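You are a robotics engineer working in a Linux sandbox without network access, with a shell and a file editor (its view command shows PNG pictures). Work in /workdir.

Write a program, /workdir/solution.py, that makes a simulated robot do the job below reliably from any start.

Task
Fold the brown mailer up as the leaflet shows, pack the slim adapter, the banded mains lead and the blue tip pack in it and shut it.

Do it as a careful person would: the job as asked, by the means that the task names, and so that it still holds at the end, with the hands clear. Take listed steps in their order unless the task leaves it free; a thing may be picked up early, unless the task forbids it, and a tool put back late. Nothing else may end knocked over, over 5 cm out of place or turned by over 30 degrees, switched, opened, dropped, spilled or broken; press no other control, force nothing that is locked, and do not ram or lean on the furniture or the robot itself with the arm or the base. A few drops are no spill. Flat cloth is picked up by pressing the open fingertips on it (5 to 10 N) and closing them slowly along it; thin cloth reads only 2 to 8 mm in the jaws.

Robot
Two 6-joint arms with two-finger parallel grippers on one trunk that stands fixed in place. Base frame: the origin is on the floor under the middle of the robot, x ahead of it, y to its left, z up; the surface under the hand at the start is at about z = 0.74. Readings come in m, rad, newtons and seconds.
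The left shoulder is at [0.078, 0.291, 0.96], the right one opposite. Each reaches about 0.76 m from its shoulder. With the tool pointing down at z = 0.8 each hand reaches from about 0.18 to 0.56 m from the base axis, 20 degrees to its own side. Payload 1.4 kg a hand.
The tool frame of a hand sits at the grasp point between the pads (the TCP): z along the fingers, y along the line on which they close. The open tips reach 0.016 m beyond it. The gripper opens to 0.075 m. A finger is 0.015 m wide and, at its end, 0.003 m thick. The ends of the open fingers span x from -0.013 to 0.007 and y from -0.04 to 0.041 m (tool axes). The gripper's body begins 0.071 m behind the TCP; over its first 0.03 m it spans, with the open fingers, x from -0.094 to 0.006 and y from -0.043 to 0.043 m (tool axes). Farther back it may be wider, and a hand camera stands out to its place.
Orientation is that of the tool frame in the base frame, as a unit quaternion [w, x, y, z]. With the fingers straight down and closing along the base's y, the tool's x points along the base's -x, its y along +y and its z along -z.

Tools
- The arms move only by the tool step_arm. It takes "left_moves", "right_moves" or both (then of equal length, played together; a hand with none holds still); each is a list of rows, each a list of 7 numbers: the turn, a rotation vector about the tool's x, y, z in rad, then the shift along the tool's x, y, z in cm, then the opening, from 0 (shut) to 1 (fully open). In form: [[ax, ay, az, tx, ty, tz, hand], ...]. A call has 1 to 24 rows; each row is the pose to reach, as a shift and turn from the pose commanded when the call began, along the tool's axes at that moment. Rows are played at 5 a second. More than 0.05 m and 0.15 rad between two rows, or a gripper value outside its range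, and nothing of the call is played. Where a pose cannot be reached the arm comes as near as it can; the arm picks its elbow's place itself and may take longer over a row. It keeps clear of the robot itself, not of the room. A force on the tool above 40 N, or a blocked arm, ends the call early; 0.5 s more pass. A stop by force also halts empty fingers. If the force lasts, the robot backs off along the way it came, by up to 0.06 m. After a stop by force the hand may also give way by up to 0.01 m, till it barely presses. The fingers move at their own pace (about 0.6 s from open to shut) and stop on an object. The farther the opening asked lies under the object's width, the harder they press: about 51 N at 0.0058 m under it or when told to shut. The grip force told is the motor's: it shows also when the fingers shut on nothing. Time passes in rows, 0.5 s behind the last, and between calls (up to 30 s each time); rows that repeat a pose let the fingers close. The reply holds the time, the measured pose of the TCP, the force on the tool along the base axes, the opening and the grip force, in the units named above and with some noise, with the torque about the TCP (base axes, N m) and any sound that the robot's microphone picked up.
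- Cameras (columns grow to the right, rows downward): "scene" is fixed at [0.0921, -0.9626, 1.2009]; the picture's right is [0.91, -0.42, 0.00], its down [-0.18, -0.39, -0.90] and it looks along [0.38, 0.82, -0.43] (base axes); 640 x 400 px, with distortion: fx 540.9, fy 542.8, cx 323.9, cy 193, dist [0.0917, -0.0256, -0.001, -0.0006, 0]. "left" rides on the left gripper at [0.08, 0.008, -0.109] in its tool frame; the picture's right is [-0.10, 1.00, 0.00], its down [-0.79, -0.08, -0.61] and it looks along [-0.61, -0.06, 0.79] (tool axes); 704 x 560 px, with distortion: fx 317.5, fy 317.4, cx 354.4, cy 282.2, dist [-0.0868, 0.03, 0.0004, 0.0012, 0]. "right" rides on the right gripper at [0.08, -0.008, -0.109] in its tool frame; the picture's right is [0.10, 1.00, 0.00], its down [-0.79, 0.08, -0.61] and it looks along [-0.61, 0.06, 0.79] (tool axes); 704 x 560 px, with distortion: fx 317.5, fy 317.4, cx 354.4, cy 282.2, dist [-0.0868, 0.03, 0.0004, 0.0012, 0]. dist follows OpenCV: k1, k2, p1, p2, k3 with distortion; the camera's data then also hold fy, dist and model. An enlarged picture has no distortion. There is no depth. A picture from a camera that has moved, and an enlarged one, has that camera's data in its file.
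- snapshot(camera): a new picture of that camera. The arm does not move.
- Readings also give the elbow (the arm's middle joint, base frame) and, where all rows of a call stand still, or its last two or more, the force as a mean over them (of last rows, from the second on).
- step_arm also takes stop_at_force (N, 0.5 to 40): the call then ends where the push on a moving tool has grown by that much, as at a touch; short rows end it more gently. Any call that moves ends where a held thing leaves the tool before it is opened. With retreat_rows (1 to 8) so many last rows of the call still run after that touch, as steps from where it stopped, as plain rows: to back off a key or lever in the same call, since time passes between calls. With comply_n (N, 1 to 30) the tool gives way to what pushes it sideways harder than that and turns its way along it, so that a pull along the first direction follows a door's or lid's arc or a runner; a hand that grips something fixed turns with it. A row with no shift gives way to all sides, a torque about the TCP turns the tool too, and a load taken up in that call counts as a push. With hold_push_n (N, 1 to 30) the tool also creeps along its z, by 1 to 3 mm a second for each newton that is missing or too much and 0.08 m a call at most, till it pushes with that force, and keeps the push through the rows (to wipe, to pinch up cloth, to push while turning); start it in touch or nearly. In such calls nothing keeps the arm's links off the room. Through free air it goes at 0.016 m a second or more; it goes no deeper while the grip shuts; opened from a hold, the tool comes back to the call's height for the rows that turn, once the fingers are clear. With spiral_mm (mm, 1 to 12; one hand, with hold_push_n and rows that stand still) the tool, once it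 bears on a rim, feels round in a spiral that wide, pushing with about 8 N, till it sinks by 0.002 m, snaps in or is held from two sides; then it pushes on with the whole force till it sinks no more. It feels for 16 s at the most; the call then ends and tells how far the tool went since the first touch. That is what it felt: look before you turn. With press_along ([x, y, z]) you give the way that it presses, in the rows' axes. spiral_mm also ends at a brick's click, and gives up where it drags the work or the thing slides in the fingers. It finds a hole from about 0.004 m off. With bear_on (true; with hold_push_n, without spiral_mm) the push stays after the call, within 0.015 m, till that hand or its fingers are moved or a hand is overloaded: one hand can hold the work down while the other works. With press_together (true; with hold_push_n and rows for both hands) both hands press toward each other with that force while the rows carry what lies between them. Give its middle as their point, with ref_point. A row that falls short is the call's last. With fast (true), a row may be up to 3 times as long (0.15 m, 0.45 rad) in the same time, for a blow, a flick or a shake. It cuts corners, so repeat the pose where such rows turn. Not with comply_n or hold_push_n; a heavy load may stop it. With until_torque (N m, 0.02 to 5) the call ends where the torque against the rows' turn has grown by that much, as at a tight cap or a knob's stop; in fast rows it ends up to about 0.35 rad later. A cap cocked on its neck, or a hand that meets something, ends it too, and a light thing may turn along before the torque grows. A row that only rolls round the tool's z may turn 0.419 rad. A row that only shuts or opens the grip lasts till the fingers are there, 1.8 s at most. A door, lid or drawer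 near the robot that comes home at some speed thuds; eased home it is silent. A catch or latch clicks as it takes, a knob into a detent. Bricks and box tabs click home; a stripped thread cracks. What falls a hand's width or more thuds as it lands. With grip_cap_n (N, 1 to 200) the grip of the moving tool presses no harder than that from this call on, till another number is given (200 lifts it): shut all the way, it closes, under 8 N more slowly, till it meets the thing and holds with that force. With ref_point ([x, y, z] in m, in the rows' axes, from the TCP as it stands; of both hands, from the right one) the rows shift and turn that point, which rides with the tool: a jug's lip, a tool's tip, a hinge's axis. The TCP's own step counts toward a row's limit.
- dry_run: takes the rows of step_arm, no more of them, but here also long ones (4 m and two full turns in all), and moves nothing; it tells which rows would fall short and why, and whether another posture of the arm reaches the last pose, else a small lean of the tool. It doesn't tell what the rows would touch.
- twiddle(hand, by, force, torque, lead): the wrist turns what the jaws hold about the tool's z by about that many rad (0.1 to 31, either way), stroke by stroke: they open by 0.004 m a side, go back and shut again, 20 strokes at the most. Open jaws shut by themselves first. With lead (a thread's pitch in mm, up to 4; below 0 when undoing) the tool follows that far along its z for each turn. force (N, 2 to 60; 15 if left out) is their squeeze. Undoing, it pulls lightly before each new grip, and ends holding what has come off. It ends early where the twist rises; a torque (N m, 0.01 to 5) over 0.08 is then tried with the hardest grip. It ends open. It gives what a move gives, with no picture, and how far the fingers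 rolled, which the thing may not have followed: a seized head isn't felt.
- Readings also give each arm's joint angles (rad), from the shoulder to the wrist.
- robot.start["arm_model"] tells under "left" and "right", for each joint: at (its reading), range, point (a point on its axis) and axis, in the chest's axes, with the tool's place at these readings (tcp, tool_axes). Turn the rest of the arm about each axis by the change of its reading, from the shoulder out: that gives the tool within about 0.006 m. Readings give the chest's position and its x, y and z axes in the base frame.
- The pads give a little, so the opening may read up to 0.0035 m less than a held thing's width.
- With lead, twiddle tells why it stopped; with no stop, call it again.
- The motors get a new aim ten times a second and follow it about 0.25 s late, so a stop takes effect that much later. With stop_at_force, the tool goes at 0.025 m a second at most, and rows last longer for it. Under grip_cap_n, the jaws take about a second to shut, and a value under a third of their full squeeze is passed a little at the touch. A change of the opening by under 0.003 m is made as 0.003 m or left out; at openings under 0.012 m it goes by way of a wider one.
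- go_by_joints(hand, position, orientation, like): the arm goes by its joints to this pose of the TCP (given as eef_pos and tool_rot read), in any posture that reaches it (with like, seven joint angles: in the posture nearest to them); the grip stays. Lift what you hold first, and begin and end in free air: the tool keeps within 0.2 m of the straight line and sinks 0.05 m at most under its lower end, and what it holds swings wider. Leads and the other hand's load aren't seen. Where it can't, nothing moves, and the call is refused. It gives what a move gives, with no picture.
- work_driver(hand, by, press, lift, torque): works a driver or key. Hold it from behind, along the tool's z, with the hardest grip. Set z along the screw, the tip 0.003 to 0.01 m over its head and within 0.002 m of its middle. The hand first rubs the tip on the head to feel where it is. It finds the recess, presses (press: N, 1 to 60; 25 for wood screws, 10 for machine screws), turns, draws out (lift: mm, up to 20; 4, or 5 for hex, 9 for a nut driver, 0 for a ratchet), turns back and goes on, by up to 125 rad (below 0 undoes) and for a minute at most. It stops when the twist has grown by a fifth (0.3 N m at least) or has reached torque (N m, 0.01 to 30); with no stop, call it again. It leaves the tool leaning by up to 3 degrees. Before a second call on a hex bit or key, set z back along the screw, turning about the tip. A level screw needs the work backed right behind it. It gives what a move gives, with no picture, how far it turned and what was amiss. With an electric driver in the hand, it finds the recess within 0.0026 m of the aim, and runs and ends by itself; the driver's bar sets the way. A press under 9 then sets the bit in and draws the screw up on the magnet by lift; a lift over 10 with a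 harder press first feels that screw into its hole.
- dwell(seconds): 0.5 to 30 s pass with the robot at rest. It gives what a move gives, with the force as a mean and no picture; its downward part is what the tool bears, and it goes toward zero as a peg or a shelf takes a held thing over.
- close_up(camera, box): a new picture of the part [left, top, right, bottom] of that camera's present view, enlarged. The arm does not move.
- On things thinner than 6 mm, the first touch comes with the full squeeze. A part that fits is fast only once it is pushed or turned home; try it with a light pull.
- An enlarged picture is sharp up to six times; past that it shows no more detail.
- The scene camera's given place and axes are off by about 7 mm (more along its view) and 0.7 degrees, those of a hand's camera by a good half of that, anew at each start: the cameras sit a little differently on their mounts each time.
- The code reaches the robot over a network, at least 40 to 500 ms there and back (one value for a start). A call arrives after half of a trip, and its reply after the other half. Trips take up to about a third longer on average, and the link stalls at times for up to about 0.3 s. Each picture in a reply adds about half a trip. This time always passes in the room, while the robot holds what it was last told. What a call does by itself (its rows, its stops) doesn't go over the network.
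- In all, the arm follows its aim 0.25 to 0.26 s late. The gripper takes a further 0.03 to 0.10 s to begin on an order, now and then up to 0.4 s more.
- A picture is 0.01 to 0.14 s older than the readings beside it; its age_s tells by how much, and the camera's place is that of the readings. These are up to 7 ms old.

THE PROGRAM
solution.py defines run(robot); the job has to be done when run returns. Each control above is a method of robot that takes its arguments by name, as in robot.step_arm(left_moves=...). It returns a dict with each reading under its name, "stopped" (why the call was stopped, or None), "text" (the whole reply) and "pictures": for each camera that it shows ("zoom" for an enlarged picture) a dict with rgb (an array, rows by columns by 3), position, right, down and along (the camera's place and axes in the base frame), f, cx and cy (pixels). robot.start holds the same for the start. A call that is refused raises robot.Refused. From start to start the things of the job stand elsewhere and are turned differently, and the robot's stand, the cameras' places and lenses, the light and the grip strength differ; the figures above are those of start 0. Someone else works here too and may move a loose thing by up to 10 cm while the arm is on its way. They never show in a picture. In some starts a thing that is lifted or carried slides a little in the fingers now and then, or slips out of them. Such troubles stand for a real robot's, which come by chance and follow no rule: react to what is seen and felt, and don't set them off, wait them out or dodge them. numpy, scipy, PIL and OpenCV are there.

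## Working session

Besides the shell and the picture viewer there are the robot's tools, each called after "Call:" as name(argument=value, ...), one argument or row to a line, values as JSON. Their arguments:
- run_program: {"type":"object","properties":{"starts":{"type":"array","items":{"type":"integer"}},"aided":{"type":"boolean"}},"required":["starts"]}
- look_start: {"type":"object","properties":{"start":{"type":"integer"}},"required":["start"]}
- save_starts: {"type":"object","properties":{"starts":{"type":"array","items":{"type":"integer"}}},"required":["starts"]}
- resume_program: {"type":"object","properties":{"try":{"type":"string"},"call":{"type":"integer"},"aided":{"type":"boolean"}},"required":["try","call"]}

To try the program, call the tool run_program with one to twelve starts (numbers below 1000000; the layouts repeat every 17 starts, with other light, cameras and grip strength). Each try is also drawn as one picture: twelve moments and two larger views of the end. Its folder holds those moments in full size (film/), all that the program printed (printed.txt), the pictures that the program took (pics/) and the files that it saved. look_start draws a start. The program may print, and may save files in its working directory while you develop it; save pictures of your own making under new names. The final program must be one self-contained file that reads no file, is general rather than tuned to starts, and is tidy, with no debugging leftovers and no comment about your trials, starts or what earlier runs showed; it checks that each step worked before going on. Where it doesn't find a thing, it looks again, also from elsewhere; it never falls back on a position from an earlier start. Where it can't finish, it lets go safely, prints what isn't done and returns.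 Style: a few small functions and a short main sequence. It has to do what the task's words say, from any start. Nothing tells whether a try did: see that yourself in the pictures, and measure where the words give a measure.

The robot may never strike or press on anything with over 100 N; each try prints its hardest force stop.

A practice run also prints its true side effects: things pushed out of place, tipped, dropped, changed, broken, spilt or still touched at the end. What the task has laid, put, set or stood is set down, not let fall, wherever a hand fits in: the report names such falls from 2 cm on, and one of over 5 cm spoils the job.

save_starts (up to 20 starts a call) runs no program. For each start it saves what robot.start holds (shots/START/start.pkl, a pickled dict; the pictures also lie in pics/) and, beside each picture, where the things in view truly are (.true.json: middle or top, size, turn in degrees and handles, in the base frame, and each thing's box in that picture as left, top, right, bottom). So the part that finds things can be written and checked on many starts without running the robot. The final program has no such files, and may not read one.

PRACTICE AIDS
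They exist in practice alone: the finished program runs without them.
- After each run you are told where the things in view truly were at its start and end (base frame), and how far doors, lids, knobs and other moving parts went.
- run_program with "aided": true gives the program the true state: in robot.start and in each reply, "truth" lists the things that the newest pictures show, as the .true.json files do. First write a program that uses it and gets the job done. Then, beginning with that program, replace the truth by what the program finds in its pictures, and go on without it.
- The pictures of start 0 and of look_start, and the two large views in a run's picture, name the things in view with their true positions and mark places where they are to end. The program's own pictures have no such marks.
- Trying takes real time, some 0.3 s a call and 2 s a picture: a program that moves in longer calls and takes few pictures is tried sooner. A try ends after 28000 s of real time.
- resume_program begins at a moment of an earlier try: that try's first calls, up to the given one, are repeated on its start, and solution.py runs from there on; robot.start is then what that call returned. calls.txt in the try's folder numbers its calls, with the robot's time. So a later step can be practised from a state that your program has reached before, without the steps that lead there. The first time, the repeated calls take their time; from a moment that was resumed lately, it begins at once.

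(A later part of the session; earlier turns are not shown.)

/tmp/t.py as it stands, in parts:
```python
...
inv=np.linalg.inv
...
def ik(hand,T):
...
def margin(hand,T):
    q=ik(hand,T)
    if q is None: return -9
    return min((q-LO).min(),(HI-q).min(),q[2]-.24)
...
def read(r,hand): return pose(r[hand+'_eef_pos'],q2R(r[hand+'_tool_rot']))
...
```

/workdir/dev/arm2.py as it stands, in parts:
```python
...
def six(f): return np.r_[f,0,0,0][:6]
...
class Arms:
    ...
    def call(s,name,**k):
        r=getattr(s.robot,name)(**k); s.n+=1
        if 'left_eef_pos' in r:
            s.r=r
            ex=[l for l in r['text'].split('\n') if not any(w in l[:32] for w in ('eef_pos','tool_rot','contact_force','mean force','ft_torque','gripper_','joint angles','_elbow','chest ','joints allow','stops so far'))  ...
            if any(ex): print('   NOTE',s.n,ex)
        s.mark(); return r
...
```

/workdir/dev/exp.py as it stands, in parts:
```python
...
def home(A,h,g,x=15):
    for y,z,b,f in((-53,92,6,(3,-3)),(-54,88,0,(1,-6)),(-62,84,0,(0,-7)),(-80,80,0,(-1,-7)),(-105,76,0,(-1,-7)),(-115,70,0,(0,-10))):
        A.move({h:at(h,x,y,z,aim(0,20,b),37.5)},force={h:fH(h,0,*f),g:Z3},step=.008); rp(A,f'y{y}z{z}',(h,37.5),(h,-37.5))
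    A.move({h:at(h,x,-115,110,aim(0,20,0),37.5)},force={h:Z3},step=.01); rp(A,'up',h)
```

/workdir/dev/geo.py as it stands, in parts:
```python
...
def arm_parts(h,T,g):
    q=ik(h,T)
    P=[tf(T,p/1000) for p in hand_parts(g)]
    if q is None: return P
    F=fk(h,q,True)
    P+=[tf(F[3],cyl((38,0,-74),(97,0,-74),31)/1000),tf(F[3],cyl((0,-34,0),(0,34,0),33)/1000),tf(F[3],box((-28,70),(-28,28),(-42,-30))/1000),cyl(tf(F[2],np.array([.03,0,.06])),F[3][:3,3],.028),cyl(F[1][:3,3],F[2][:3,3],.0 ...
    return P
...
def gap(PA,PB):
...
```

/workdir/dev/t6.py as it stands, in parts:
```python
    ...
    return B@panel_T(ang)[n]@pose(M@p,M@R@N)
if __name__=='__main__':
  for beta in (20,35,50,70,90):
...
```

```bash
mkdir -p /workdir/src && cd /workdir/src && cat > a_base.py <<'EOF'
"""Fold a roll-end mailer from its flat blank, pack three things in it and shut it.

Lengths are in mm and forces in N; angles are in degrees, but joint angles in rad.
The mailer's frame lies on the table under the middle of its floor: x to the right, y toward
the lid, z up. Every step is written for the right hand; the left one plays its mirror image.
"""
from collections import namedtuple

import cv2
import numpy as np
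from numpy.linalg import inv, norm
from scipy import ndimage
from scipy.optimize import least_squares
from scipy.spatial.transform import Rotation

TABLE = 740.
X, Y, Z = np.eye(3)


class Trouble(Exception):
    """A step did not work out."""


# ---------------------------------------------------------------- frames

def spin(vector):
    """The rotation matrix of a rotation vector in rad."""
    return cv2.Rodrigues(np.asarray(vector, float))[0]


def turn(axis, degrees):
    return spin(np.radians(degrees) * np.asarray(axis, float))


def unspin(rotation):
    return Rotation.from_matrix(rotation).as_rotvec()


def frame(place=(0, 0, 0), rotation=np.eye(3)):
    pose = np.eye(4)
    pose[:3, :3], pose[:3, 3] = rotation, place
    return pose


def nudge(six):
    """The frame of a shift and a rotation vector."""
    return frame(six[:3], spin(six[3:6]))


def on_table(x, y, yaw):
    return frame((x, y, TABLE), turn(Z, yaw))


def carry(pose, points):
    return np.asarray(points, float) @ pose[:3, :3].T + pose[:3, 3]


def between(a, b, share):
    rotation = a[:3, :3] @ spin(share * unspin(a[:3, :3].T @ b[:3, :3]))
    return frame(a[:3, 3] + share * (b[:3, 3] - a[:3, 3]), rotation)


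def strides(a, b, shift, degrees):
    """How many steps of at most this size lead from one pose to the other."""
    step = inv(a) @ b
    return int(np.ceil(max(norm(step[:3, 3]) / shift, np.degrees(norm(unspin(step[:3, :3]))) / degrees)))


def polar(degrees, radius=1.):
    return radius * np.array([np.cos(np.radians(degrees)), np.sin(np.radians(degrees))])


def aim(camera, inward=0, back=0):
    """A tool that points down with its camera at this azimuth, then leans in and away from the robot."""
    return spin(np.radians([back, inward, 0])) @ turn(Z, camera) @ np.diag([1., -1, -1])

EOF
cat > b_arm.py <<'EOF'

# ---------------------------------------------------------------- arms

LOW = np.array([-2.58, -1.535, .035, -1.535, .035, -2.059])
HIGH = np.array([3.01, 2.059, 3.054, 1.535, 3.106, 2.059])
STIFFNESS = np.array([80, 80, 80, 10, 10, 10]) * 1000.       # N mm per rad
FRICTION = np.array([.0073, .0078, .008, .02, .02, .015])    # rad by which an unloaded joint trails
LOAD_FRICTION = np.array([0, 2.3, 2.3, 6, 0, 0]) * 1e-6      # rad more per N mm
SAG = np.array([0, -.0025, -.0045, 0, 0, 0])
MASSES = ((1, (0, 0, 132), 1.2), (2, (130, 0, 60), 1.), (3, (40, 0, -50), .4), (6, (-30, 0, -124), .9))
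TIP = frame((0, 0, 14))      # the fingertips, from the TCP; all poses below are theirs
WRIST = np.array([-44, 0, -180.3])
DOWN = np.diag([-1., 1, -1])
OPEN = 75.
FINGER = OPEN / 2
BRISK, STEADY = (35, 8), (20, 5.7)   # mm and degrees a row


def links(side, q):
    """The frames of the six joints and of the fingertips."""
    square = np.pi / 2
    steps = [((60, 300 * side, 960), -side * q[0] * Z), ((20, 0, 0), q[1] * Y), ((0, 0, 264), (q[2] - square) * Y),
             ((245, 0, 60), (q[3] - square) * Y), ((0, 0, -74), side * (q[4] - square) * X),
             ((0, 0, 0), side * q[5] * Z), (WRIST, np.pi * Y)]
    chain = [np.eye(4)]
    for place, vector in steps:
        chain.append(chain[-1] @ frame(place, spin(vector)))
    return chain[1:]


def joints_for(side, pose):
    """The joint angles of a fingertip pose, or None if it is too far away."""
    wrist = carry(pose, WRIST) - (60, 300 * side, 960)
    heading = np.arctan2(wrist[1], wrist[0])
    wrist, tool = spin(-heading * Z) @ wrist, spin(-heading * Z) @ pose[:3, :3]
    roll, pitch = np.arcsin(np.clip(tool[1, 2], -1, 1)), np.arctan2(-tool[0, 2], -tool[2, 2])
    out, up = wrist[0] - 20 + 74 * np.sin(pitch), wrist[2] + 74 * np.cos(pitch)
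    upper, fore = 264, np.hypot(245, 60)
    cosine = (out ** 2 + up ** 2 - upper ** 2 - fore ** 2) / (2 * upper * fore)
    if abs(cosine) > 1:
        return None
    bend = np.arccos(cosine)
    shoulder = np.arctan2(out, up) - np.arctan2(fore * np.sin(bend), upper + fore * cosine)
    elbow = bend + np.arctan2(60, 245)
    rest = (spin(pitch * Y) @ spin(roll * X)).T @ tool @ DOWN
    return np.array([-side * heading, shoulder, elbow, pitch + np.pi - shoulder - elbow,
                     np.pi / 2 + side * roll, side * np.arctan2(rest[1, 0], rest[0, 0])])


def jacobian(side, q):
    chain = links(side, q)
    axes = (-side * Z, Y, Y, Y, side * X, side * Z)
    axes = [link[:3, :3] @ axis for link, axis in zip(chain, axes)]
    return np.array([[*np.cross(axis, chain[6][:3, 3] - link[:3, 3]), *axis] for axis, link in zip(axes, chain)]).T


def gravity_load(side, q):
    chain, load = links(side, q), np.zeros(6)
    for link, middle, mass in MASSES:
        for j in range(1, min(link, 3) + 1):
            load[j] += np.cross(carry(chain[link], middle) - chain[j][:3, 3], 9.81 * mass * Z) @ chain[j][:3, 1]
    return load


Leg = namedtuple('Leg', 'hand poses grip push relax')
Order = namedtuple('Order', 'told goal travel push')


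class Hand:
    """One arm: where it truly is, where it is meant to be, and what it is told so that it gets there."""

    def __init__(self, cell, name):
        self.cell, self.name = cell, name
        self.side = 1 if name == 'left' else -1
        self.errors = np.zeros(12)       # of the shoulder's place and of the joints' zeros
        self.opening = OPEN
        self.order = None
        self.take_stock()

    @property
    def other(self):
        return self.cell.right if self is self.cell.left else self.cell.left

    @property
    def width(self):
        return 1000 * self.cell.reply[self.name + '_gripper_width']

    def reading(self):
        w, x, y, z = self.cell.reply[self.name + '_tool_rot']
        place = 1000 * np.array(self.cell.reply[self.name + '_eef_pos'])
        return frame(place, Rotation.from_quat([x, y, z, w]).as_matrix()) @ TIP

    def joints(self):
        return joints_for(self.side, self.reading())

    def take_stock(self):
        """Go on from where the arm stands."""
        self.order = Order(self.reading(), self.joints(), np.zeros(6), np.zeros(6))
        self.adrift = True

    def stand(self, errors):
        shoulder = frame((60, 300 * self.side, 960))
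        return shoulder @ nudge(errors) @ inv(shoulder)

    def pose(self, q=None, errors=None):
        """The true fingertip pose at these joint readings."""
        q, errors = self.joints() if q is None else q, self.errors if errors is None else errors
        return self.stand(errors) @ links(self.side, q + errors[6:12])[6]

    def goal(self):
        return self.pose(self.order.goal)

    def slack(self, pose):
        """How far the joints stay from their limits at this pose."""
        q = joints_for(self.side, inv(self.stand(self.errors)) @ pose)
        if q is None:
            return -np.inf
        q = q - self.errors[6:]
        return min((q - LOW).min(), (HIGH - q).min(), q[2] - .3)

    def solve(self, pose):
        """The joint readings for a true pose; at a joint's limit the tool's lean gives way."""
        pose, zero = inv(self.stand(self.errors)) @ pose, self.errors[6:]
        q = joints_for(self.side, pose)
        if q is None:
            raise Trouble(f'a place is out of the {self.name} hand\'s reach')
        low, high, weight = LOW + zero + .06, HIGH + zero - .06, np.array([1, 1, 1, 30, 30, 30])
        for _ in range(6 if (q < low).any() or (q > high).any() else 0):
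            q = np.clip(q, low, high)
            free, now = (q > low) & (q < high), links(self.side, q)[6]
            miss = np.r_[(pose - now)[:3, 3], unspin(pose[:3, :3] @ now[:3, :3].T)]
            q[free] += np.linalg.lstsq((jacobian(self.side, q) * weight[:, None])[:, free], weight * miss, rcond=None)[0]
        return q - zero

    def lead(self, q, travel, push):
        """The order that makes the soft joints come to rest at q, pushing with this force and torque."""
        flip, axes = np.array([-self.side, 1, 1]), self.cell.mailer.pose[:3, :3]
        torque = jacobian(self.side, q).T @ np.r_[axes @ (flip * push[:3]), axes @ (-self.side * flip * push[3:])]
        friction = FRICTION + LOAD_FRICTION * np.abs(gravity_load(self.side, q) + torque)
        told = np.clip(q + SAG + friction * travel + torque / STIFFNESS, LOW, HIGH)
        return Order(links(self.side, told)[6], q, travel, push)

    def at(self, x, y, z, tool, finger=0, within=None):
        """The pose that puts the point `finger` along the jaws at this place of the mailer's (mirrored) frame."""
        flip, swap = np.diag([-self.side, 1, 1]), np.diag([1, -self.side, 1])
        local = frame(flip @ (np.array([x, y, z]) - finger * tool[:, 1]), flip @ tool @ swap)
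        return (self.cell.mailer.pose if within is None else within) @ local

    def where(self, finger=0):
        return carry(inv(self.cell.mailer.pose) @ self.pose(), (0, -self.side * finger, 0)) * (-self.side, 1, 1)

    def to(self, *poses, grip=None, push=None, relax=False):
        """This hand's part in a move: poses to pass, the jaws' opening, and the force (and torque) to end with."""
        push = self.order.push if push is None else np.r_[push, np.zeros(5)][:6]
        return Leg(self, poses or (self.goal(),), self.opening if grip is None else grip, push, relax)

    def go(self, *poses, grip=None, push=None, relax=False, **how):
        move(self.to(*poses, grip=grip, push=push, relax=relax), **how)


def stations(legs, pace, least):
    """The hands' poses row by row, in step with each other."""
    rows, last = [], [leg.hand.goal() for leg in legs]
    for i in range(max(len(leg.poses) for leg in legs)):
        ahead = [leg.poses[min(i, len(leg.poses) - 1)] for leg in legs]
        count = max(least, *(strides(a, b, *pace) for a, b in zip(last, ahead)))
        rows += [[between(a, b, (k + 1) / count) for a, b in zip(last, ahead)] for k in range(count)]
        last = ahead
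    return rows


def orders(legs, rows):
    """What the hands are told row by row, with more rows where an order would jump."""
    told, last = [], [leg.hand.order for leg in legs]
    for i, poses in enumerate(rows):
        share, ahead = (i + 1) / len(rows), []
        for leg, pose, before in zip(legs, poses, last):
            hand, q = leg.hand, leg.hand.solve(pose)
            travel = np.clip(before.travel + (q - before.goal) / .003, -1, 1)
            ahead.append(hand.lead(q, hand.order.travel * (1 - share) if leg.relax else travel,
                                   hand.order.push + share * (leg.push - hand.order.push)))
        count = max(1, *(strides(a.told, b.told, 46, 8.3) for a, b in zip(last, ahead)))
        told += [[b._replace(told=between(a.told, b.told, (k + 1) / count)) for a, b in zip(last, ahead)]
                 for k in range(count)]
        last = ahead
    return told


def row_of(hand, told, opening):
    step = TIP @ inv(hand.order.told) @ told @ inv(TIP)
    return [*unspin(step[:3, :3]).tolist(), *(step[:3, 3] / 10).tolist(), float(opening / OPEN)]


def move(*legs, pace=STEADY, hold=1, least=1, ramp=False, squeeze=None):
    """Play the legs together. `hold` rows wait at the end; with `ramp` the jaws move in step with the way."""
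    cell = legs[0].hand.cell
    pace = (pace, STEADY[1]) if np.isscalar(pace) else pace
    told = orders(legs, stations(legs, pace, least))
    shares = [(i + 1) / len(told) if ramp else 1 for i in range(len(told))] + [1] * hold
    openings = [[leg.hand.opening + share * (leg.grip - leg.hand.opening) for leg in legs] for share in shares]
    told += told[-1:] * hold
    for first in range(0, len(told), 24):
        part = list(zip(told, openings))[first:first + 24]
        rows = {leg.hand.name + '_moves': [row_of(leg.hand, row[i].told, jaws[i]) for row, jaws in part]
                for i, leg in enumerate(legs)}
        reply = cell.call('step_arm', **rows, **({'grip_cap_n': squeeze} if squeeze else {}))
        for leg, order, opening in zip(legs, *part[-1]):
            leg.hand.order, leg.hand.opening = order, opening
        if reply['stopped'] or 'out of reach' in reply['text']:
            for leg in legs:
                leg.hand.take_stock()
            if 'held thing' not in (reply['stopped'] or ''):
                raise Trouble(reply['stopped'] or 'an arm fell short')
            return move(*(leg._replace(poses=leg.poses[-1:]) for leg in legs), pace=pace, hold=hold)

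EOF
cat > e_fold.py <<'EOF'

# ---------------------------------------------------------------- folding

def rest_pose(hand):
    return hand.at(170, -40, 170, aim(-75, 12, 15))


def rest(*hands):
    move(*(hand.to(rest_pose(hand), grip=OPEN, push=0) for hand in hands), pace=BRISK)


def press(hand, x, y, tool, force):
    """Hold the card down with shut fingers."""
    hand.go(hand.at(x, y, 17, tool), pace=BRISK, hold=0)
    hand.go(hand.at(x, y, 1, tool), pace=6, hold=0)
    hand.go(push=-force * Z, least=3, hold=0)


def lift(hand, height):
    hand.go(push=0, relax=True, least=2, hold=0)
    hand.go(frame(height * Z) @ hand.goal(), hold=0)


def brace(helper, hold, push, share=.7):
    """The holding hand's leg: it takes up what the other hand pushes sideways."""
    return helper.to(push=hold + share * np.array([push[0], -push[1], 0, 0, 0, 0]))


def prise(hand, edge, inward, tool, rise, weight=16, squeeze=5.5, ahead=0):
    """Give a flat panel its first bend: pinch its edge off the table and roll over the fingertip that stands on it."""
    inward = np.array([*inward, 0.])
    finger = FINGER * np.sign(tool[:, 1] @ inward)
    x, y = edge + (OPEN - 3) * inward[:2]

    def stand(z, tilt):
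        return hand.at(x, y, z, turn(np.cross(Z, inward), tilt) @ tool, finger)

    force = ahead * inward - weight * Z
    hand.go(stand(40, -3), stand(14, -3), grip=OPEN, pace=BRISK, hold=0)
    hand.go(stand(0, -3), pace=6)
    hand.go(push=np.r_[force, np.cross(finger * tool[:, 1], force)], least=3, hold=0)
    hand.go(stand(0, -2), grip=0, squeeze=squeeze, least=4, hold=2)
    hand.go(stand(0, rise), pace=(20, 3.4))
    hand.go(grip=OPEN, push=0, least=2, hold=0)
    hand.go(stand(25, rise), stand(70, 0), pace=BRISK, hold=0)


def prise_flap(hand):
    prise(hand, (244.3, 0), (-1, 0), aim(-90, 0, 10), 40)


def prise_back_ear(hand):
    prise(hand, (160, 90), (-1, 0), aim(-90, 0, 22), 34)


def prise_front(hand):
    prise(hand, (60, -132), (0, 1), aim(0, 8, 0), 33, weight=20, squeeze=8.5, ahead=3)


def sweep(hand, hinge, outward, tool, finger, upto, force, hold, radius=50, stride=15, inward=2.5, slide=45):
    """Swing a panel up round its hinge with a fingertip under it, pushing harder wherever it stalls."""
    outward, angle = np.array(outward, float), None
    for _ in range(20):
        tip, before = hand.where(finger), angle
        out, up = (tip[:2] - hinge) @ outward, tip[2] - 1.5
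        angle, reach = np.degrees(np.arctan2(up, out)), np.hypot(out, up)
        if angle > upto - 4:
            return
        if before is not None and angle < before + .6 * stride:
            force += 1
        pull, reach = (inward, reach) if angle < slide else (0, max(radius, reach - 4))
        cos, sin = polar(min(angle + stride, upto))
        push = np.r_[-outward * (force * sin + pull * cos), force * cos - pull * sin]
        move(hand.to(hand.at(*(hinge + outward * reach * cos), 1.5 + reach * sin, tool, finger), push=push),
             brace(hand.other, hold, push), pace=12)
    raise Trouble('a panel would not swing up')


def raise_front(hand):
    """Fold the front wall right over, so that it springs back to upright."""
    helper, tool, holder = hand.other, aim(0, 22, 22), aim(-90, 25, 0)

    def under(out, z):
        return hand.at(40, -64 - out, z, tool, FINGER)

    def round_hinge(angle, radius):
        out, up = polar(angle, radius)
        return hand.at(48, -64 - out, 1.5 + up, aim(0, 22, 15))

    move(hand.to(under(78, 60), grip=OPEN), helper.to(helper.at(45, 16, 70, holder), grip=0),
         squeeze=200, pace=BRISK, hold=0)
    press(helper, 35, 10, holder, 22)
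    hold = helper.order.push
    hand.go(under(76, 30), under(73, 6), pace=12)
    hand.go(under(63, 6), push=2 * Y, pace=8)
    sweep(hand, (40, -64), (0, -1), tool, FINGER, 120, 4, hold)
    hand.go(round_hinge(135, 50), grip=0, pace=12)
    move(hand.to(round_hinge(150, 50), push=(0, 2, -5)), helper.to(push=hold), pace=12)
    hand.go(round_hinge(168, 50), push=-7 * Z, pace=10)
    hand.go(*(round_hinge(angle, 52) for angle in (150, 120, 90, 70)), round_hinge(75, 90), push=0)
    lift(helper, 100)


def fold_front_ear(hand):
    """Sweep a front ear round until it lies against the front wall and pinch it there; it springs back square."""
    helper, holder = hand.other, aim(-90, 12, 3)

    def behind(x, y, z, grip):
        return hand.at(x, y, z, aim(0, 28, 10), -grip / 2)

    move(hand.to(behind(140, -112, 95, 0), behind(140, -112, 24, 0), grip=0),
         helper.to(helper.at(40, -45, 100, holder), helper.at(40, -50, 20, holder), grip=0), pace=BRISK, hold=0)
    press(helper, 40, -55.5, holder, 18)
    for x, y, grip in (140, -85, 0), (142, -62, 30), (132, -38, 60), (106, -24, 75), (85, -26, 75), (68, -36, 75):
        hand.go(behind(x, y, 24, grip), grip=grip, pace=12)
        if hand.where(-grip / 2)[0] > x + 25:
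            raise Trouble('a front ear jammed')
    hand.go(hand.at(62, -48, 26, aim(0, 28, 0), -FINGER / 2), grip=FINGER, hold=2)
    hand.go(hand.at(62, -63, 26, aim(0, 28, 0)), grip=0, squeeze=15, hold=3)
    hand.go(grip=45, hold=2)
    hand.go(behind(72, -34, 24, OPEN), behind(88, -26, 24, OPEN), behind(118, -26, 24, OPEN), grip=OPEN, hold=0)
    hand.go(behind(135, -26, 100, OPEN), pace=BRISK, hold=0)
    lift(helper, 100)


def fold_back_ear(hand):
    """Fold a back ear over while the back wall still lies flat; it springs back to upright."""
    helper, tool, holder = hand.other, aim(-90, 40, 15), aim(-90, 20, 10)

    def beside(x, z):
        return hand.at(x, 92, z, tool)

    move(hand.to(beside(168, 100), beside(168, 60), grip=0),
         helper.to(helper.at(60, 40, 120, holder), helper.at(30, 98, 60, holder), grip=0),
         squeeze=200, pace=BRISK, hold=0)
    press(helper, 30, 98, holder, 16)
    hold = helper.order.push
    hand.go(beside(172, 15), hold=0)
    hand.go(beside(170, -6), pace=7)
    z = hand.where()[2] + 2.5
    hand.go(beside(170, z), beside(165, z), beside(152, z), push=-X, pace=8)
    sweep(hand, (100, 92), (1, 0), tool, 0, 150, 2, hold, radius=42, stride=22, inward=1, slide=30)
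    move(hand.to(beside(58, 13), push=-3 * Z), helper.to(push=hold), pace=10)
    hand.go(beside(70, 35), beside(100, 45), beside(115, 45), beside(125, 100), push=0)
    lift(helper, 100)


def raise_back(hand):
    """Lift the back wall by one ear and then the other; this hand stays on, holding the wall up and the floor down."""
    helper = hand.other

    def ear(who, wall, lean, y=102, z=38):
        along, up = polar(wall)
        return who.at(99, 64 + (y - 64) * along - z * up, 1.5 + (y - 64) * up + z * along, aim(-90, 0, lean))

    move(helper.to(ear(helper, 0, 14, z=85), grip=41), hand.to(hand.at(120, 10, 110, aim(-90, 10, 5)), grip=41),
         pace=BRISK, hold=0)
    helper.go(ear(helper, 0, 8), pace=12)
    helper.go(grip=0, squeeze=200, hold=4)
    helper.go(push=-5 * Z, least=2, hold=0)
    helper.go(*(ear(helper, wall, wall + 8) for wall in (15, 30, 45)), push=(0, 0, -6, 280), pace=(20, 4))
    hand.go(ear(hand, 45, 0, 110, 78), pace=BRISK, hold=0)
    hand.go(ear(hand, 45, -1), pace=12)
    hand.go(grip=0, hold=4)
    move(helper.to(push=0), hand.to(push=(0, 0, -6, 280)), least=2, hold=0)
    helper.go(grip=FINGER, hold=2)
    helper.go(ear(helper, 45, 50, z=80), helper.at(150, -10, 120, aim(-90, 20, 25)), pace=BRISK, hold=0)
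    hand.go(*(ear(hand, wall, wall - 46) for wall in (60, 75, 90)), push=(0, 0, -8, 280), pace=(20, 4))
    hand.go(push=(0, 0, -14, 100), least=3)


def right_front(hand):
    """Push the front wall a little past upright, so that its ears lie flat on the floor."""
    tool = aim(0, 25, 15)
    hand.go(hand.at(90, -100, 110, tool), hand.at(70, -100, 50, tool), grip=0, pace=BRISK, hold=0)
    hand.go(hand.at(70, -64, 50, tool), push=1.5 * Y, pace=10)
    hand.go(hand.at(70, -100, 50, tool), hand.at(110, -90, 120, tool), push=0, hold=0)


def roll_wall(hand, weight):
    """Raise a side flap, fork its inner wall over the ears and down, and squeeze it till the tabs click."""
    helper = hand.other

    def flap(x, z, lean, finger=0, back=24):
        return hand.at(x, -12, z, aim(-90, lean, back), finger)

    def work(pose, push, grip=None, **how):
        push = np.array([push[0], 0, push[1]])
        move(hand.to(pose, grip=grip, push=push), brace(helper, hold, push, 1.1), **how)

    move(hand.to(flap(200, 110, 30), flap(258, 50, 55, back=10), grip=0),
         helper.to(push=np.r_[0, 0, -weight, helper.order.push[3:]]), pace=BRISK, hold=0)
    hold = helper.order.push
    hand.go(flap(256, 15, 55, back=10), flap(250, 7, 55, back=10), pace=12)
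    work(flap(228, 8, 55, back=10), (-.5, .7), pace=8)
    for angle, radius, back in (20, 122, 12), (42, 116, 16), (62, 112, 20), (78, 112, 24):
        out, up = polar(angle, radius)
        work(flap(103 + out, up, 55, back=back), polar(angle + 90, 1.6), pace=12)
    hand.go(flap(122, 114, 60, FINGER), grip=OPEN, ramp=True, pace=8)
    for x, force in (140, -2), (122, -3), (107, -3.5):
        work(flap(x, 50, 60, -FINGER), (force, 0), pace=12)
    for lean, grip, z, push in ((55, 50, 56, (-3, -2)), (48, 30, 60, (-3, -5)), (38, 19, 61, (-3, -8)),
                                (22, 17, 55, (-2, -10)), (10, 17, 44, (-1, -10)), (2, 19, 26, (-1, -6))):
        work(flap(105, z, lean, -grip / 2), push, grip, ramp=True, squeeze=200, pace=(8, 4.6), least=3)
    work(flap(100, 20, 0), (0, -3), 0, squeeze=200, least=2, hold=4)
    hand.go(push=-8 * Z, grip=0, squeeze=20, least=2, hold=0)
    for lean in 8, 15:
        hand.go(flap(100 + polar(lean, 25)[1], 19, -lean), hold=2)
    hand.go(flap(100, 22, 0), push=0, least=2, hold=0)
    hand.go(grip=FINGER, hold=2)


def hold_wall(hand):
    """Hold the mailer down by a rolled side wall."""
    hand.go(hand.at(100, -5, 25, aim(-90, 0, 24)), hold=0)
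    hand.go(grip=0, squeeze=200, hold=3)
    hand.go(push=-10 * Z, least=2, hold=0)


def let_go_ear(hand):
    hand.go(push=0, least=2, hold=0)
    hand.go(grip=FINGER, hold=2)
    hand.go(hand.at(105, 0, 95, aim(-90, 5, 40)), hand.at(150, -12, 125, aim(-90, 20, 24)), pace=BRISK)


def let_go_walls(*hands):
    move(*(hand.to(push=0) for hand in hands), least=2, hold=0)
    move(*(hand.to(grip=FINGER) for hand in hands), hold=2)
    move(*(hand.to(hand.at(100, -12, 100, aim(-90, 0, 24))) for hand in hands), pace=BRISK, hold=0)

EOF
cat > g_lid.py <<'EOF'

# ---------------------------------------------------------------- the lid

def on_lid(panel, x, y, z=1.5, **angles):
    """Where a point of the flat blank lies when the back wall stands, with the lid's creases at these angles."""
    return carry(panel_poses({'back': 90, **angles})[panel], (x, y, z))


def astride(hand, panel, x, y, slant, **angles):
    """The pose that holds a panel of the lid at this point, the fingers lying along it at a slant."""
    along = np.array([*-polar(slant)[::-1], 0])
    tool = panel_poses({'back': 90, **angles})[panel][:3, :3] @ np.stack([np.cross(Z, along), Z, along], 1)
    return hand.at(*on_lid(panel, x, y, **angles), tool)


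def bend_wings(*hands):
    """Take both wings and bend them in as far as the hands can."""
    def wing(hand, angle, x=125):
        return astride(hand, 'right wing', x, 200 + .55 * (x - 125), 60, **{'right wing': angle})

    move(*(h.to(h.at(210, 0, 185, aim(0, 50, 10)), wing(h, 5, 185), grip=52) for h in hands), pace=BRISK, hold=0)
    move(*(h.to(wing(h, 5)) for h in hands), pace=12)
    move(*(h.to(grip=0) for h in hands), squeeze=200, hold=3)
    move(*(h.to(*(wing(h, angle) for angle in (20, 35, 50, 65)), push=(0, 0, -2, 0, 0, -160)) for h in hands), hold=0)
    for hand in hands:
        hand.go(*(wing(hand, angle) for angle in (80, 96, 112)))
        hand.go(*(wing(hand, angle) for angle in (96, 80, 62)), push=0, pace=(20, 8), hold=0)
    move(*(h.to(grip=30) for h in hands), hold=2)
    move(*(h.to(wing(h, 62, 175), h.at(165, 15, 170, aim(-45, 55, 20))) for h in hands), pace=BRISK, hold=0)


def crease_wings(*hands):
    """Push both wings over onto the lid and pinch them there; they spring back square."""
    def jaws(x, ahead, grip, push=None, **how):
        move(*(h.to(h.at(x, 62.5 - ahead, 142.5, aim(0, 55, 0), grip / 2), grip=grip, push=push) for h in hands),
             ramp=True, **how)

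    jaws(160, 33, 60, pace=BRISK, hold=0)
    jaws(122, 33, 55, pace=12)
    for x, ahead, grip, force in (100, 37, 52, 2), (85, 36, 44, 3.5), (66, 30, 35, 3), (64, 12, 16, 1):
        jaws(x, ahead, grip, -force * X, pace=8, least=3)
    move(*(h.to(h.at(64, 61, 142.5, aim(0, 55, 0)), grip=0, push=0) for h in hands), squeeze=25, hold=4)
    jaws(66, 36, 44, squeeze=200, least=3, hold=0)
    jaws(125, 40, 55, pace=15, hold=0)
    move(*(h.to(h.at(190, 0, 170, aim(-30, 40, 15))) for h in hands), pace=BRISK, hold=0)


def bend_tuck(hand):
    """Take the tuck from above and bend it forward."""
    def tuck(angle, y=288):
        return astride(hand, 'tuck', 30, y, 28, tuck=angle)

    hand.go(hand.at(170, -40, 220, aim(-45, 15, 22)), hand.at(70, 10, 290, aim(0, 25, 20)), tuck(10, 330),
            grip=OPEN, pace=BRISK, hold=0)
    hand.go(tuck(10), pace=12)
    hand.go(grip=0, squeeze=200, hold=3)
    hand.go(tuck(30), tuck(50), tuck(74), push=(0, 0, -4, 120), pace=(20, 4.6))
    hand.go(tuck(38), push=0, hold=0)
    hand.go(grip=FINGER, hold=2)
    hand.go(tuck(38, 335), hand.at(190, -20, 230, aim(-10, 30, 30)), pace=BRISK, hold=0)


def lower_lid(hand):
    """Draw the lid down by its tuck, fold the tuck under and slip it in behind the front wall."""
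    helper, stop = hand.other, aim(-75, 52, -12)

    def on_tuck(lid, tuck, back, grip, off=0):
        return hand.at(*on_lid('tuck', 15, 298, off, lid=lid, tuck=tuck), aim(0, 20, back), grip / 2)

    def draw(lid, tuck, back, grip, push):
        move(hand.to(on_tuck(lid, tuck, back, grip), grip=grip, push=(0, *push)),
             helper.to(push=-max(0, push[0] - 2) * Y), ramp=True, pace=8)

    move(hand.to(hand.at(130, 0, 265, aim(0, 25, 18)), on_tuck(0, 35, 16, 0, -22), grip=0), helper.to(grip=0),
         pace=BRISK, hold=0)
    hand.go(on_tuck(0, 35, 16, 0, -5), pace=10)
    for step in (8, 46, 12, 0, (-1, -1.5)), (25, 48, 10, 0, (-.5, -2)), (45, 52, 10, OPEN, (0, -2)):
        draw(*step)
    helper.go(helper.at(160, 55, 125, aim(-60, 45, 5)), helper.at(100, 84, 85, aim(-75, 52, -5)),
              helper.at(-5, 84, 35, stop), pace=BRISK, hold=0)
    helper.go(helper.at(-5, 69, 25, stop), pace=10)
    for step in (50, 70, 10, OPEN, (3, -3)), (52, 90, 15, OPEN, (4, -3)), (54, 106, 15, OPEN, (4, -3)):
        draw(*step)
    for y, z, back, push in (-53, 92, 6, (3, -3)), (-54, 88, 0, (1, -6)), (-62, 84, 0, (0, -7)):
        move(hand.to(hand.at(15, y, z, aim(0, 20, back), FINGER), push=(0, *push)), helper.to(push=0), pace=8)
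    hand.go(hand.at(15, -66, 150, aim(0, 20, 0), FINGER), push=0, pace=10)
    helper.go(helper.at(-5, 84, 35, stop), helper.at(100, 84, 95, aim(-75, 52, -5)),
              helper.at(160, 55, 125, aim(-60, 45, 5)), pace=BRISK, hold=0)


def press_lid(hand):
    """Press the lid home."""
    tool = aim(0, 20, 10)
    hand.go(hand.at(25, -30, 135, tool), grip=0, pace=BRISK, hold=2)
    for y, z, force in (-34, 98, 2), (-38, 85, 3), (-40, 75, 4), (-40, 70, 6), (-40, 70, 12):
        hand.go(hand.at(25, y, z, tool), push=-force * Z, pace=8)
    hand.go(push=-2 * Z, least=3)
    hand.go(hand.at(25, -40, 120, tool), push=0, pace=8)

EOF
cat > c_card.py <<'EOF'

# ---------------------------------------------------------------- the mailer

CARD = 3.
Panel = namedtuple('Panel', 'parent hinge axis corners')
EAR = [(100, 67.5), (156, 67.5), (160, 71), (160, 114), (135, 127.5), (100, 130)]
HALF_TUCK = [(88, 256), (88, 297), (85, 309), (78, 316), (67, 318.5)]


def mirrored(corners):
    return [(-x, y) for x, y in corners[::-1]]


def blank_panels():
    """The blank's panels: each with its parent, its crease and its corners as it lies flat."""
    panels = {'floor': Panel(None, (0, 0), (1, 0), [(-103.2, -64), (103.2, -64), (103.2, 64), (-103.2, 64)]),
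              'front': Panel('floor', (0, -64), (-1, 0), [(-100, -132), (100, -132), (100, -64), (-100, -64)]),
              'back': Panel('floor', (0, 64), (1, 0), [(-100, 64), (100, 64), (100, 132), (-100, 132)]),
              'lid': Panel('back', (0, 132), (1, 0), [(-92, 132), (92, 132), (92, 256), (-92, 256)]),
              'tuck': Panel('lid', (0, 256), (1, 0), HALF_TUCK + mirrored(HALF_TUCK))}
    sides = {'front ear': ('front', 100, [(x, -y) for x, y in EAR[::-1]]),
             'back ear': ('back', 100, EAR),
             'outer wall': ('floor', 103.2, [(103.2, -65.5), (171.3, -65.5), (171.3, 65.5), (103.2, 65.5)]),
             'wall top': ('outer wall', 171.3, [(171.3, -61.5), (178.2, -61.3), (178.2, 61.3), (171.3, 61.5)]),
             'inner wall': ('wall top', 178.2, [(178.2, -61.3), (244.3, -58.5), (244.3, 58.5), (178.2, 61.3)]),
             'wing': ('lid', 92, [(92, 136), (105, 138), (117, 145), (130, 157), (142, 173), (151.5, 188),
                                  (151.5, 229), (92, 250)])}
    for side, sign in ('right', 1), ('left', -1):
        for name, (parent, x, corners) in sides.items():
            panels[f'{side} {name}'] = Panel(parent if parent in panels else f'{side} {parent}', (sign * x, 0),
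                                             (0, -sign), corners if sign > 0 else mirrored(corners))
    return panels


PANELS = blank_panels()


def panel_poses(angles):
    """Each panel's pose in the mailer's frame, with the creases at these angles."""
    poses = {None: np.eye(4)}
    for name, panel in PANELS.items():
        hinge = frame((*panel.hinge, CARD / 2))
        poses[name] = poses[panel.parent] @ hinge @ frame(rotation=turn((*panel.axis, 0), angles.get(name, 0))) @ inv(hinge)
    return poses


class Mailer:
    """Where the mailer stands and how far each crease is folded."""

    def __init__(self):
        self.pose = on_table(385, 0, -90)
        self.angles = dict.fromkeys(list(PANELS)[1:], 0.)

EOF
python3 -c "
import re
for f in ['a_base','b_arm','c_card','e_fold','g_lid']:
    for i,l in enumerate(open(f+'.py')):
        if len(l)>121: print(f,i+1,len(l))"
```

```text
b_arm 132 122
c_card 43 125
```

```bash
cd /workdir/dev && cat > sweep.py <<'EOF'
"""offline: play the choreography on a perfect robot, check joints / gaps / leaflet"""
import sys,glob,numpy as np
import geo, base1
src=''.join(open(f'/workdir/src/{f}.py').read() for f in ['a_base','b_arm','c_card','e_fold','g_lid'])
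exec(src)
def Q(R): q=Rotation.from_matrix(R).as_quat(); return [q[3],*q[:3]]
class Cell:
    def __init__(s,x0,y0,yaw=-90):
        s.mailer=Mailer(); s.mailer.pose=on_table(x0,y0,yaw); s.reply={}; s.rec=[]; s.tag=''; s.calls=0; s.rows=0
        for n,sg in(('left',1),('right',-1)): s.put(n,frame((300,150*sg,1000),DOWN))
        s.left,s.right=Hand(s,'left'),Hand(s,'right')
    def put(s,n,T): T=T@inv(TIP); s.reply.update({n+'_eef_pos':T[:3,3]/1000,n+'_tool_rot':Q(T[:3,:3]),n+'_gripper_width':.003})
    def call(s,name,**k): s.calls+=1; s.rows+=max(len(v) for v in k.values() if isinstance(v,list)); return dict(stopped=None,text='')
_move,_st=move,stations
def stations(legs,pace,least):
    rows=_st(legs,pace,least); c=legs[0].hand.cell
    for r in rows:
        d={h.name:(h.goal(),h.opening) for h in(c.left,c.right)}; d.update({l.hand.name:(p,l.grip) for l,p in zip(legs,r)}); c.rec.append((c.tag,d))
    return rows
def move(*legs,**k):
    _move(*legs,**k)
    for l in legs: l.hand.cell.put(l.hand.name,l.hand.goal())
def play(c):
    L,R=c.left,c.right
    def S(f,*a,r=True):
        c.tag=f.__name__+':'+''.join(h.name[0] for h in a if isinstance(h,Hand)); f(*a)
        if r: c.tag+='>rest'; rest(L,R)
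    S(rest,L,R)
    for h in(R,L): S(prise_flap,h); S(prise_back_ear,h)
    S(prise_front,R); S(raise_front,R)
    for h in(R,L): S(fold_front_ear,h)
    for h in(R,L): S(fold_back_ear,h)
    S(raise_back,L,r=False); S(right_front,R,r=False); S(roll_wall,R,20,r=False); S(hold_wall,R,r=False); S(let_go_ear,L,r=False); S(roll_wall,L,16,r=False); S(let_go_walls,L,R)
    S(bend_wings,L,R); S(crease_wings,L,R); S(bend_tuck,R); S(lower_lid,R); S(press_lid,R)
def M(T): T=T@inv(TIP); T=T.copy(); T[:3,3]/=1000; return T
def leaf(x,y): return [np.array([[x+dx,y+dy,.74+dz] for dx,dz in((0,0),(.14,.265),(.18,0)) for dy in(0,-.4)])]
if __name__=='__main__':
  for x0,y0 in eval(sys.argv[1]):
    c=Cell(x0,y0)
    try: play(c)
    except Trouble as e: print('TROUBLE',c.tag,e)
    print('==',x0,y0,'calls',c.calls,'rows',c.rows); out={}
    for tag,d in c.rec:
        A={h:geo.arm_parts(h,M(T),g/75) for h,(T,g) in d.items()}; o=out.setdefault(tag,dict(m=(9,''),arm=1,plate=1,leaf=1))
        for h in d:
            q=base1.ik(h,M(d[h][0])); mm=np.minimum(q-LOW,HIGH-q); o['m']=min(o['m'],(base1.margin(h,M(d[h][0])),h[0]+str(mm.argmin()+1))); o['plate']=min(o['plate'],geo.gap(A[h][:-1],geo.PLATE)[0])
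        o['arm']=min(o['arm'],geo.gap(A['left'],A['right'])[0]); o['leaf']=min(o['leaf'],geo.gap(A['right'],leaf(.453,-.149))[0])
    for t,o in out.items():
        s=(f" m{o['m'][0]:.2f}{o['m'][1]}" if o['m'][0]<.2 else '')+''.join(f" {k}{o[k]*1000:.0f}" for k,l in(('arm',.035),('plate',.015),('leaf',.025)) if o[k]<l)
        if s: print('  ',t,s)
EOF
time python3 sweep.py "[(385,0),(385,100),(360,60),(340,100)]"
```

```text
== 385 0 calls 264 rows 1375
   prise_back_ear:r  leaf0
   fold_front_ear:r  arm34
   fold_front_ear:l  arm34
   fold_back_ear:r  leaf0
   fold_back_ear:r>rest  leaf13
   raise_back:l  leaf10
   roll_wall:r  arm17 leaf19
   roll_wall:l  arm8
TROUBLE prise_back_ear:r a place is out of the right hand's reach
== 385 100 calls 14 rows 77Traceback (most recent call last):
  File "/workdir/dev/sweep.py", line 46, in <module>
    q=base1.ik(h,M(d[h][0])); mm=np.minimum(q-LOW,HIGH-q); o['m']=min(o['m'],(base1.margin(h,M(d[h][0])),h[0]+str(mm.argmin()+1))); o['plate']=min(o['plate'],geo.gap(A[h][:-1],geo.PLATE)[0])
                                            ~^~~~
TypeError: unsupported operand type(s) for -: 'NoneType' and 'float'

real	0m23.631s
user	0m23.607s
sys	0m0.088s
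```

```bash
cd /workdir/dev && sed -i 's/q=base1.ik(h,M(d\[h\]\[0\])); mm=/q=base1.ik(h,M(d[h][0])); q=LOW if q is None else q; mm=/' sweep.py && (python3 sweep.py "[(360,0),(360,40),(360,80),(340,0)]" > a.txt & python3 sweep.py "[(340,40),(340,80),(320,40),(320,80)]" > b.txt; wait; cat a.txt b.txt)
```

```text
== 360 0 calls 264 rows 1369
   prise_back_ear:r  leaf0
   raise_front:r  plate12
   fold_front_ear:r  arm34
   fold_front_ear:l  arm34
   fold_back_ear:r  leaf0
   raise_back:l  leaf12
   roll_wall:r  arm12
   roll_wall:l  arm4
   bend_wings:lr  arm33
== 360 40 calls 264 rows 1378
   prise_back_ear:r  leaf18
   raise_front:r  plate13
   fold_front_ear:r  arm34
   fold_front_ear:l  m0.20l3 arm34
   fold_back_ear:r  leaf0
   roll_wall:r  arm16
   roll_wall:l  arm0
== 360 80 calls 264 rows 1377
   prise_back_ear:r  m0.17r4
   raise_front:r  plate13
   fold_front_ear:r  arm34
   fold_front_ear:l  m0.18l3 arm32
   fold_back_ear:r  leaf0
   roll_wall:r  arm21
   roll_wall:l  arm0
   bend_wings:lr  m0.05l6
   crease_wings:lr  m0.19l6
== 340 0 calls 264 rows 1368
   prise_back_ear:r  leaf15
   raise_front:r  plate4
   fold_front_ear:r  m0.20r3 arm34 plate10
   fold_front_ear:l  m0.20l3 arm34 plate10
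   fold_back_ear:r  leaf0
   raise_back:l  leaf13
   roll_wall:r  arm8 plate11
   roll_wall:l  arm2 plate11
   let_go_walls:lr  arm34
   bend_wings:lr  arm31
== 340 40 calls 264 rows 1374
   prise_back_ear:r  leaf23
   raise_front:r  plate4
   fold_front_ear:r  arm34 plate12
   fold_front_ear:l  m0.13l3 arm31 plate7
   fold_back_ear:r  leaf0
   roll_wall:r  arm12 plate13
   roll_wall:l  arm0 plate8
== 340 80 calls 264 rows 1377
   raise_front:r  plate4
   fold_front_ear:r  arm34 plate13
   fold_front_ear:l  m0.10l3 arm29 plate5
   fold_back_ear:r  leaf0
   roll_wall:r  arm18 plate15
   roll_wall:l  arm0 plate5
   let_go_walls:lr  plate14
   bend_wings:lr  m0.01l6
   crease_wings:lr  m0.18l6
== 320 40 calls 264 rows 1374
   prise_front:r  plate10
   raise_front:r  plate0
   fold_front_ear:r  arm34 plate4
   fold_front_ear:l  m0.06l3 arm27 plate1
   fold_back_ear:r  leaf5
   raise_back:l  plate13
   right_front:r  plate11
   roll_wall:r  arm9 plate4
   hold_wall:r  plate11
   let_go_ear:l  plate7
   roll_wall:l  arm0 plate0
   let_go_walls:lr  arm32 plate6
   bend_wings:lr  m0.17l3 arm32 plate15
== 320 80 calls 264 rows 1374
   prise_front:r  plate10
   raise_front:r  plate0
   fold_front_ear:r  arm34 plate5
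   fold_front_ear:l  m0.03l3 arm25 plate0
   fold_back_ear:r  leaf3
   raise_back:l  plate11
   right_front:r  plate10
   roll_wall:r  arm15 plate6
   hold_wall:r  plate11
   let_go_ear:l  plate6
   roll_wall:l  arm0 plate0
   let_go_walls:lr  plate4
   bend_wings:lr  m-0.04l6 plate13
   crease_wings:lr  m0.16l6
```

```bash
cd /workdir/dev && cat > sw2.py <<'EOF'
from sweep import *
def detail(x0,y0,tags,lf=(.453,-.149),yaw=-90,lim=.035):
    c=Cell(x0,y0,yaw); play(c); last=None
    for tag,d in c.rec:
        if tag not in tags: continue
        A={h:geo.arm_parts(h,M(T),g/75) for h,(T,g) in d.items()}; a=geo.gap(A['left'],A['right']); l=geo.gap(A['right'],leaf(*lf))
        if a[0]<lim or l[0]<.02:
            s=f"{tag} "+' '.join(f"{h[0]}{(inv(c.mailer.pose)@T)[:3,3].round()}" for h,(T,g) in d.items())+f" arm {a[0]*1000:.0f} {geo.NAMES[a[1]]}-{geo.NAMES[a[2]]} leaf {l[0]*1000:.0f} {geo.NAMES[l[1]]}"
            if s!=last: print(s)
            last=s
if __name__=='__main__': detail(365,40,['roll_wall:r','roll_wall:l','fold_back_ear:r'])
EOF
python3 sw2.py
```

```text
fold_back_ear:r l[-60.  40. 120.] r[168.  92. 100.] arm 228 f--f+ leaf 14 body
fold_back_ear:r l[-50.  59. 100.] r[168.  92.  87.] arm 215 f--f+ leaf 10 body
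fold_back_ear:r l[-40.  79.  80.] r[168.  92.  73.] arm 203 f--f+ leaf 6 body
fold_back_ear:r l[-30.  98.  60.] r[168.  92.  60.] arm 193 f--f+ leaf 3 body
fold_back_ear:r l[-30.  98.  38.] r[168.  92.  60.] arm 194 f--f+ leaf 3 body
fold_back_ear:r l[-30.  98.  17.] r[168.  92.  60.] arm 191 body-f+ leaf 3 body
fold_back_ear:r l[-30.  98.  12.] r[168.  92.  60.] arm 189 body-f+ leaf 3 body
fold_back_ear:r l[-30.  98.   6.] r[168.  92.  60.] arm 188 body-f+ leaf 3 body
fold_back_ear:r l[-30.  98.   1.] r[168.  92.  60.] arm 187 body-f+ leaf 3 body
fold_back_ear:r l[-30.  98.   1.] r[169.  92.  45.] arm 192 body-f+ leaf 1 body
fold_back_ear:r l[-30.  98.   1.] r[171.  92.  30.] arm 197 body-f+ leaf 0 f+
fold_back_ear:r l[-30.  98.   1.] r[172.  92.  15.] arm 197 f--f+ leaf 0 f+
fold_back_ear:r l[-30.  98.   1.] r[172.  92.  10.] arm 197 f--f+ leaf 0 f+
fold_back_ear:r l[-30.  98.   1.] r[171.  92.   4.] arm 196 f--f+ leaf 0 f+
fold_back_ear:r l[-30.  98.   1.] r[170.  92.  -1.] arm 195 f--f+ leaf 0 f+
fold_back_ear:r l[-30.  98.   1.] r[170.  92.  -6.] arm 195 f--f+ leaf 0 f+
fold_back_ear:r l[-30.  98.   1.] r[170.  92.  -4.] arm 195 f--f+ leaf 0 f+
fold_back_ear:r l[-30.  98.   1.] r[165.  92.  -4.] arm 190 f--f+ leaf 0 f+
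fold_back_ear:r l[-30.  98.   1.] r[158.  92.  -4.] arm 183 f--f+ leaf 0 f+
fold_back_ear:r l[-30.  98.   1.] r[152.  92.  -4.] arm 177 f--f+ leaf 0 f+
fold_back_ear:r l[-30.  98.   1.] r[151.  92.   6.] arm 176 f--f+ leaf 0 f+
fold_back_ear:r l[-30.  98.   1.] r[150.  92.  16.] arm 176 f--f+ leaf 0 f+
fold_back_ear:r l[-30.  98.   1.] r[145.  92.  25.] arm 172 f--f+ leaf 0 f+
fold_back_ear:r l[-30.  98.   1.] r[141.  92.  34.] arm 168 body-f+ leaf 0 f+
fold_back_ear:r l[-30.  98.   1.] r[132.  92.  39.] arm 158 body-f+ leaf 0 body
fold_back_ear:r l[-30.  98.   1.] r[124.  92.  43.] arm 149 body-f+ leaf 0 body
fold_back_ear:r l[-30.  98.   1.] r[115.  92.  44.] arm 140 body-f+ leaf 0 body
fold_back_ear:r l[-30.  98.   1.] r[106.  92.  45.] arm 131 body-f+ leaf 0 body
fold_back_ear:r l[-30.  98.   1.] r[98. 92. 44.] arm 124 body-f+ leaf 0 body
fold_back_ear:r l[-30.  98.   1.] r[89. 92. 42.] arm 118 body-f+ leaf 0 body
fold_back_ear:r l[-30.  98.   1.] r[82. 92. 39.] arm 112 f--f+ leaf 2 body
fold_back_ear:r l[-30.  98.   1.] r[75. 92. 35.] arm 105 f--f+ leaf 7 body
fold_back_ear:r l[-30.  98.   1.] r[70. 92. 29.] arm 98 f--f+ leaf 12 body
fold_back_ear:r l[-30.  98.   1.] r[64. 92. 23.] arm 92 f--f+ leaf 16 body
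fold_back_ear:r l[-30.  98.   1.] r[61. 92. 18.] arm 88 f--f+ leaf 18 body
fold_back_ear:r l[-30.  98.   1.] r[64. 92. 24.] arm 92 f--f+ leaf 16 body
fold_back_ear:r l[-30.  98.   1.] r[70. 92. 35.] arm 100 f--f+ leaf 11 body
fold_back_ear:r l[-30.  98.   1.] r[85. 92. 40.] arm 115 body-f+ leaf 1 body
fold_back_ear:r l[-30.  98.   1.] r[100.  92.  45.] arm 126 body-f+ leaf 0 body
fold_back_ear:r l[-30.  98.   1.] r[115.  92.  45.] arm 140 body-f+ leaf 0 body
fold_back_ear:r l[-30.  98.   1.] r[118.  92.  63.] arm 138 body-f+ leaf 2 body
fold_back_ear:r l[-30.  98.   1.] r[122.  92.  82.] arm 138 body-f+ leaf 7 body
fold_back_ear:r l[-30.  98.   1.] r[125.  92. 100.] arm 141 body-f+ leaf 12 body
fold_back_ear:r l[-30.  98.  21.] r[125.  92. 100.] arm 142 body-f+ leaf 12 body
fold_back_ear:r l[-30.  98.  41.] r[125.  92. 100.] arm 145 body-f+ leaf 12 body
fold_back_ear:r l[-30.  98.  61.] r[125.  92. 100.] arm 151 body-f+ leaf 12 body
fold_back_ear:r l[-30.  98.  81.] r[125.  92. 100.] arm 151 f--f+ leaf 12 body
fold_back_ear:r l[-30.  98. 101.] r[125.  92. 100.] arm 150 f--f+ leaf 12 body
roll_wall:r l[-99.  26.  40.] r[103. -12.  19.] arm 27 j5-j5 leaf 123 body
roll_wall:r l[-99.  26.  40.] r[105. -12.  19.] arm 20 j5-j5 leaf 126 body
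roll_wall:r l[-99.  26.  40.] r[106. -12.  19.] arm 17 j5-j5 leaf 126 f-
roll_wall:r l[-99.  26.  40.] r[104. -12.  20.] arm 22 j5-j5 leaf 125 body
roll_wall:r l[-99.  26.  40.] r[102. -12.  21.] arm 34 j5-j5 leaf 121 body
roll_wall:l l[-102.  -12.   20.] r[100.  -5.  25.] arm 28 j5-j5 leaf 112 body
roll_wall:l l[-103.  -12.   19.] r[100.  -5.  25.] arm 14 j5-j5 leaf 112 body
roll_wall:l l[-105.  -12.   19.] r[100.  -5.  25.] arm 5 j5-j5 leaf 112 body
roll_wall:l l[-106.  -12.   19.] r[100.  -5.  25.] arm 0 j5-j5 leaf 112 body
roll_wall:l l[-104.  -12.   20.] r[100.  -5.  25.] arm 8 j5-j5 leaf 112 body
roll_wall:l l[-102.  -12.   21.] r[100.  -5.  25.] arm 25 j5-j5 leaf 112 body
```

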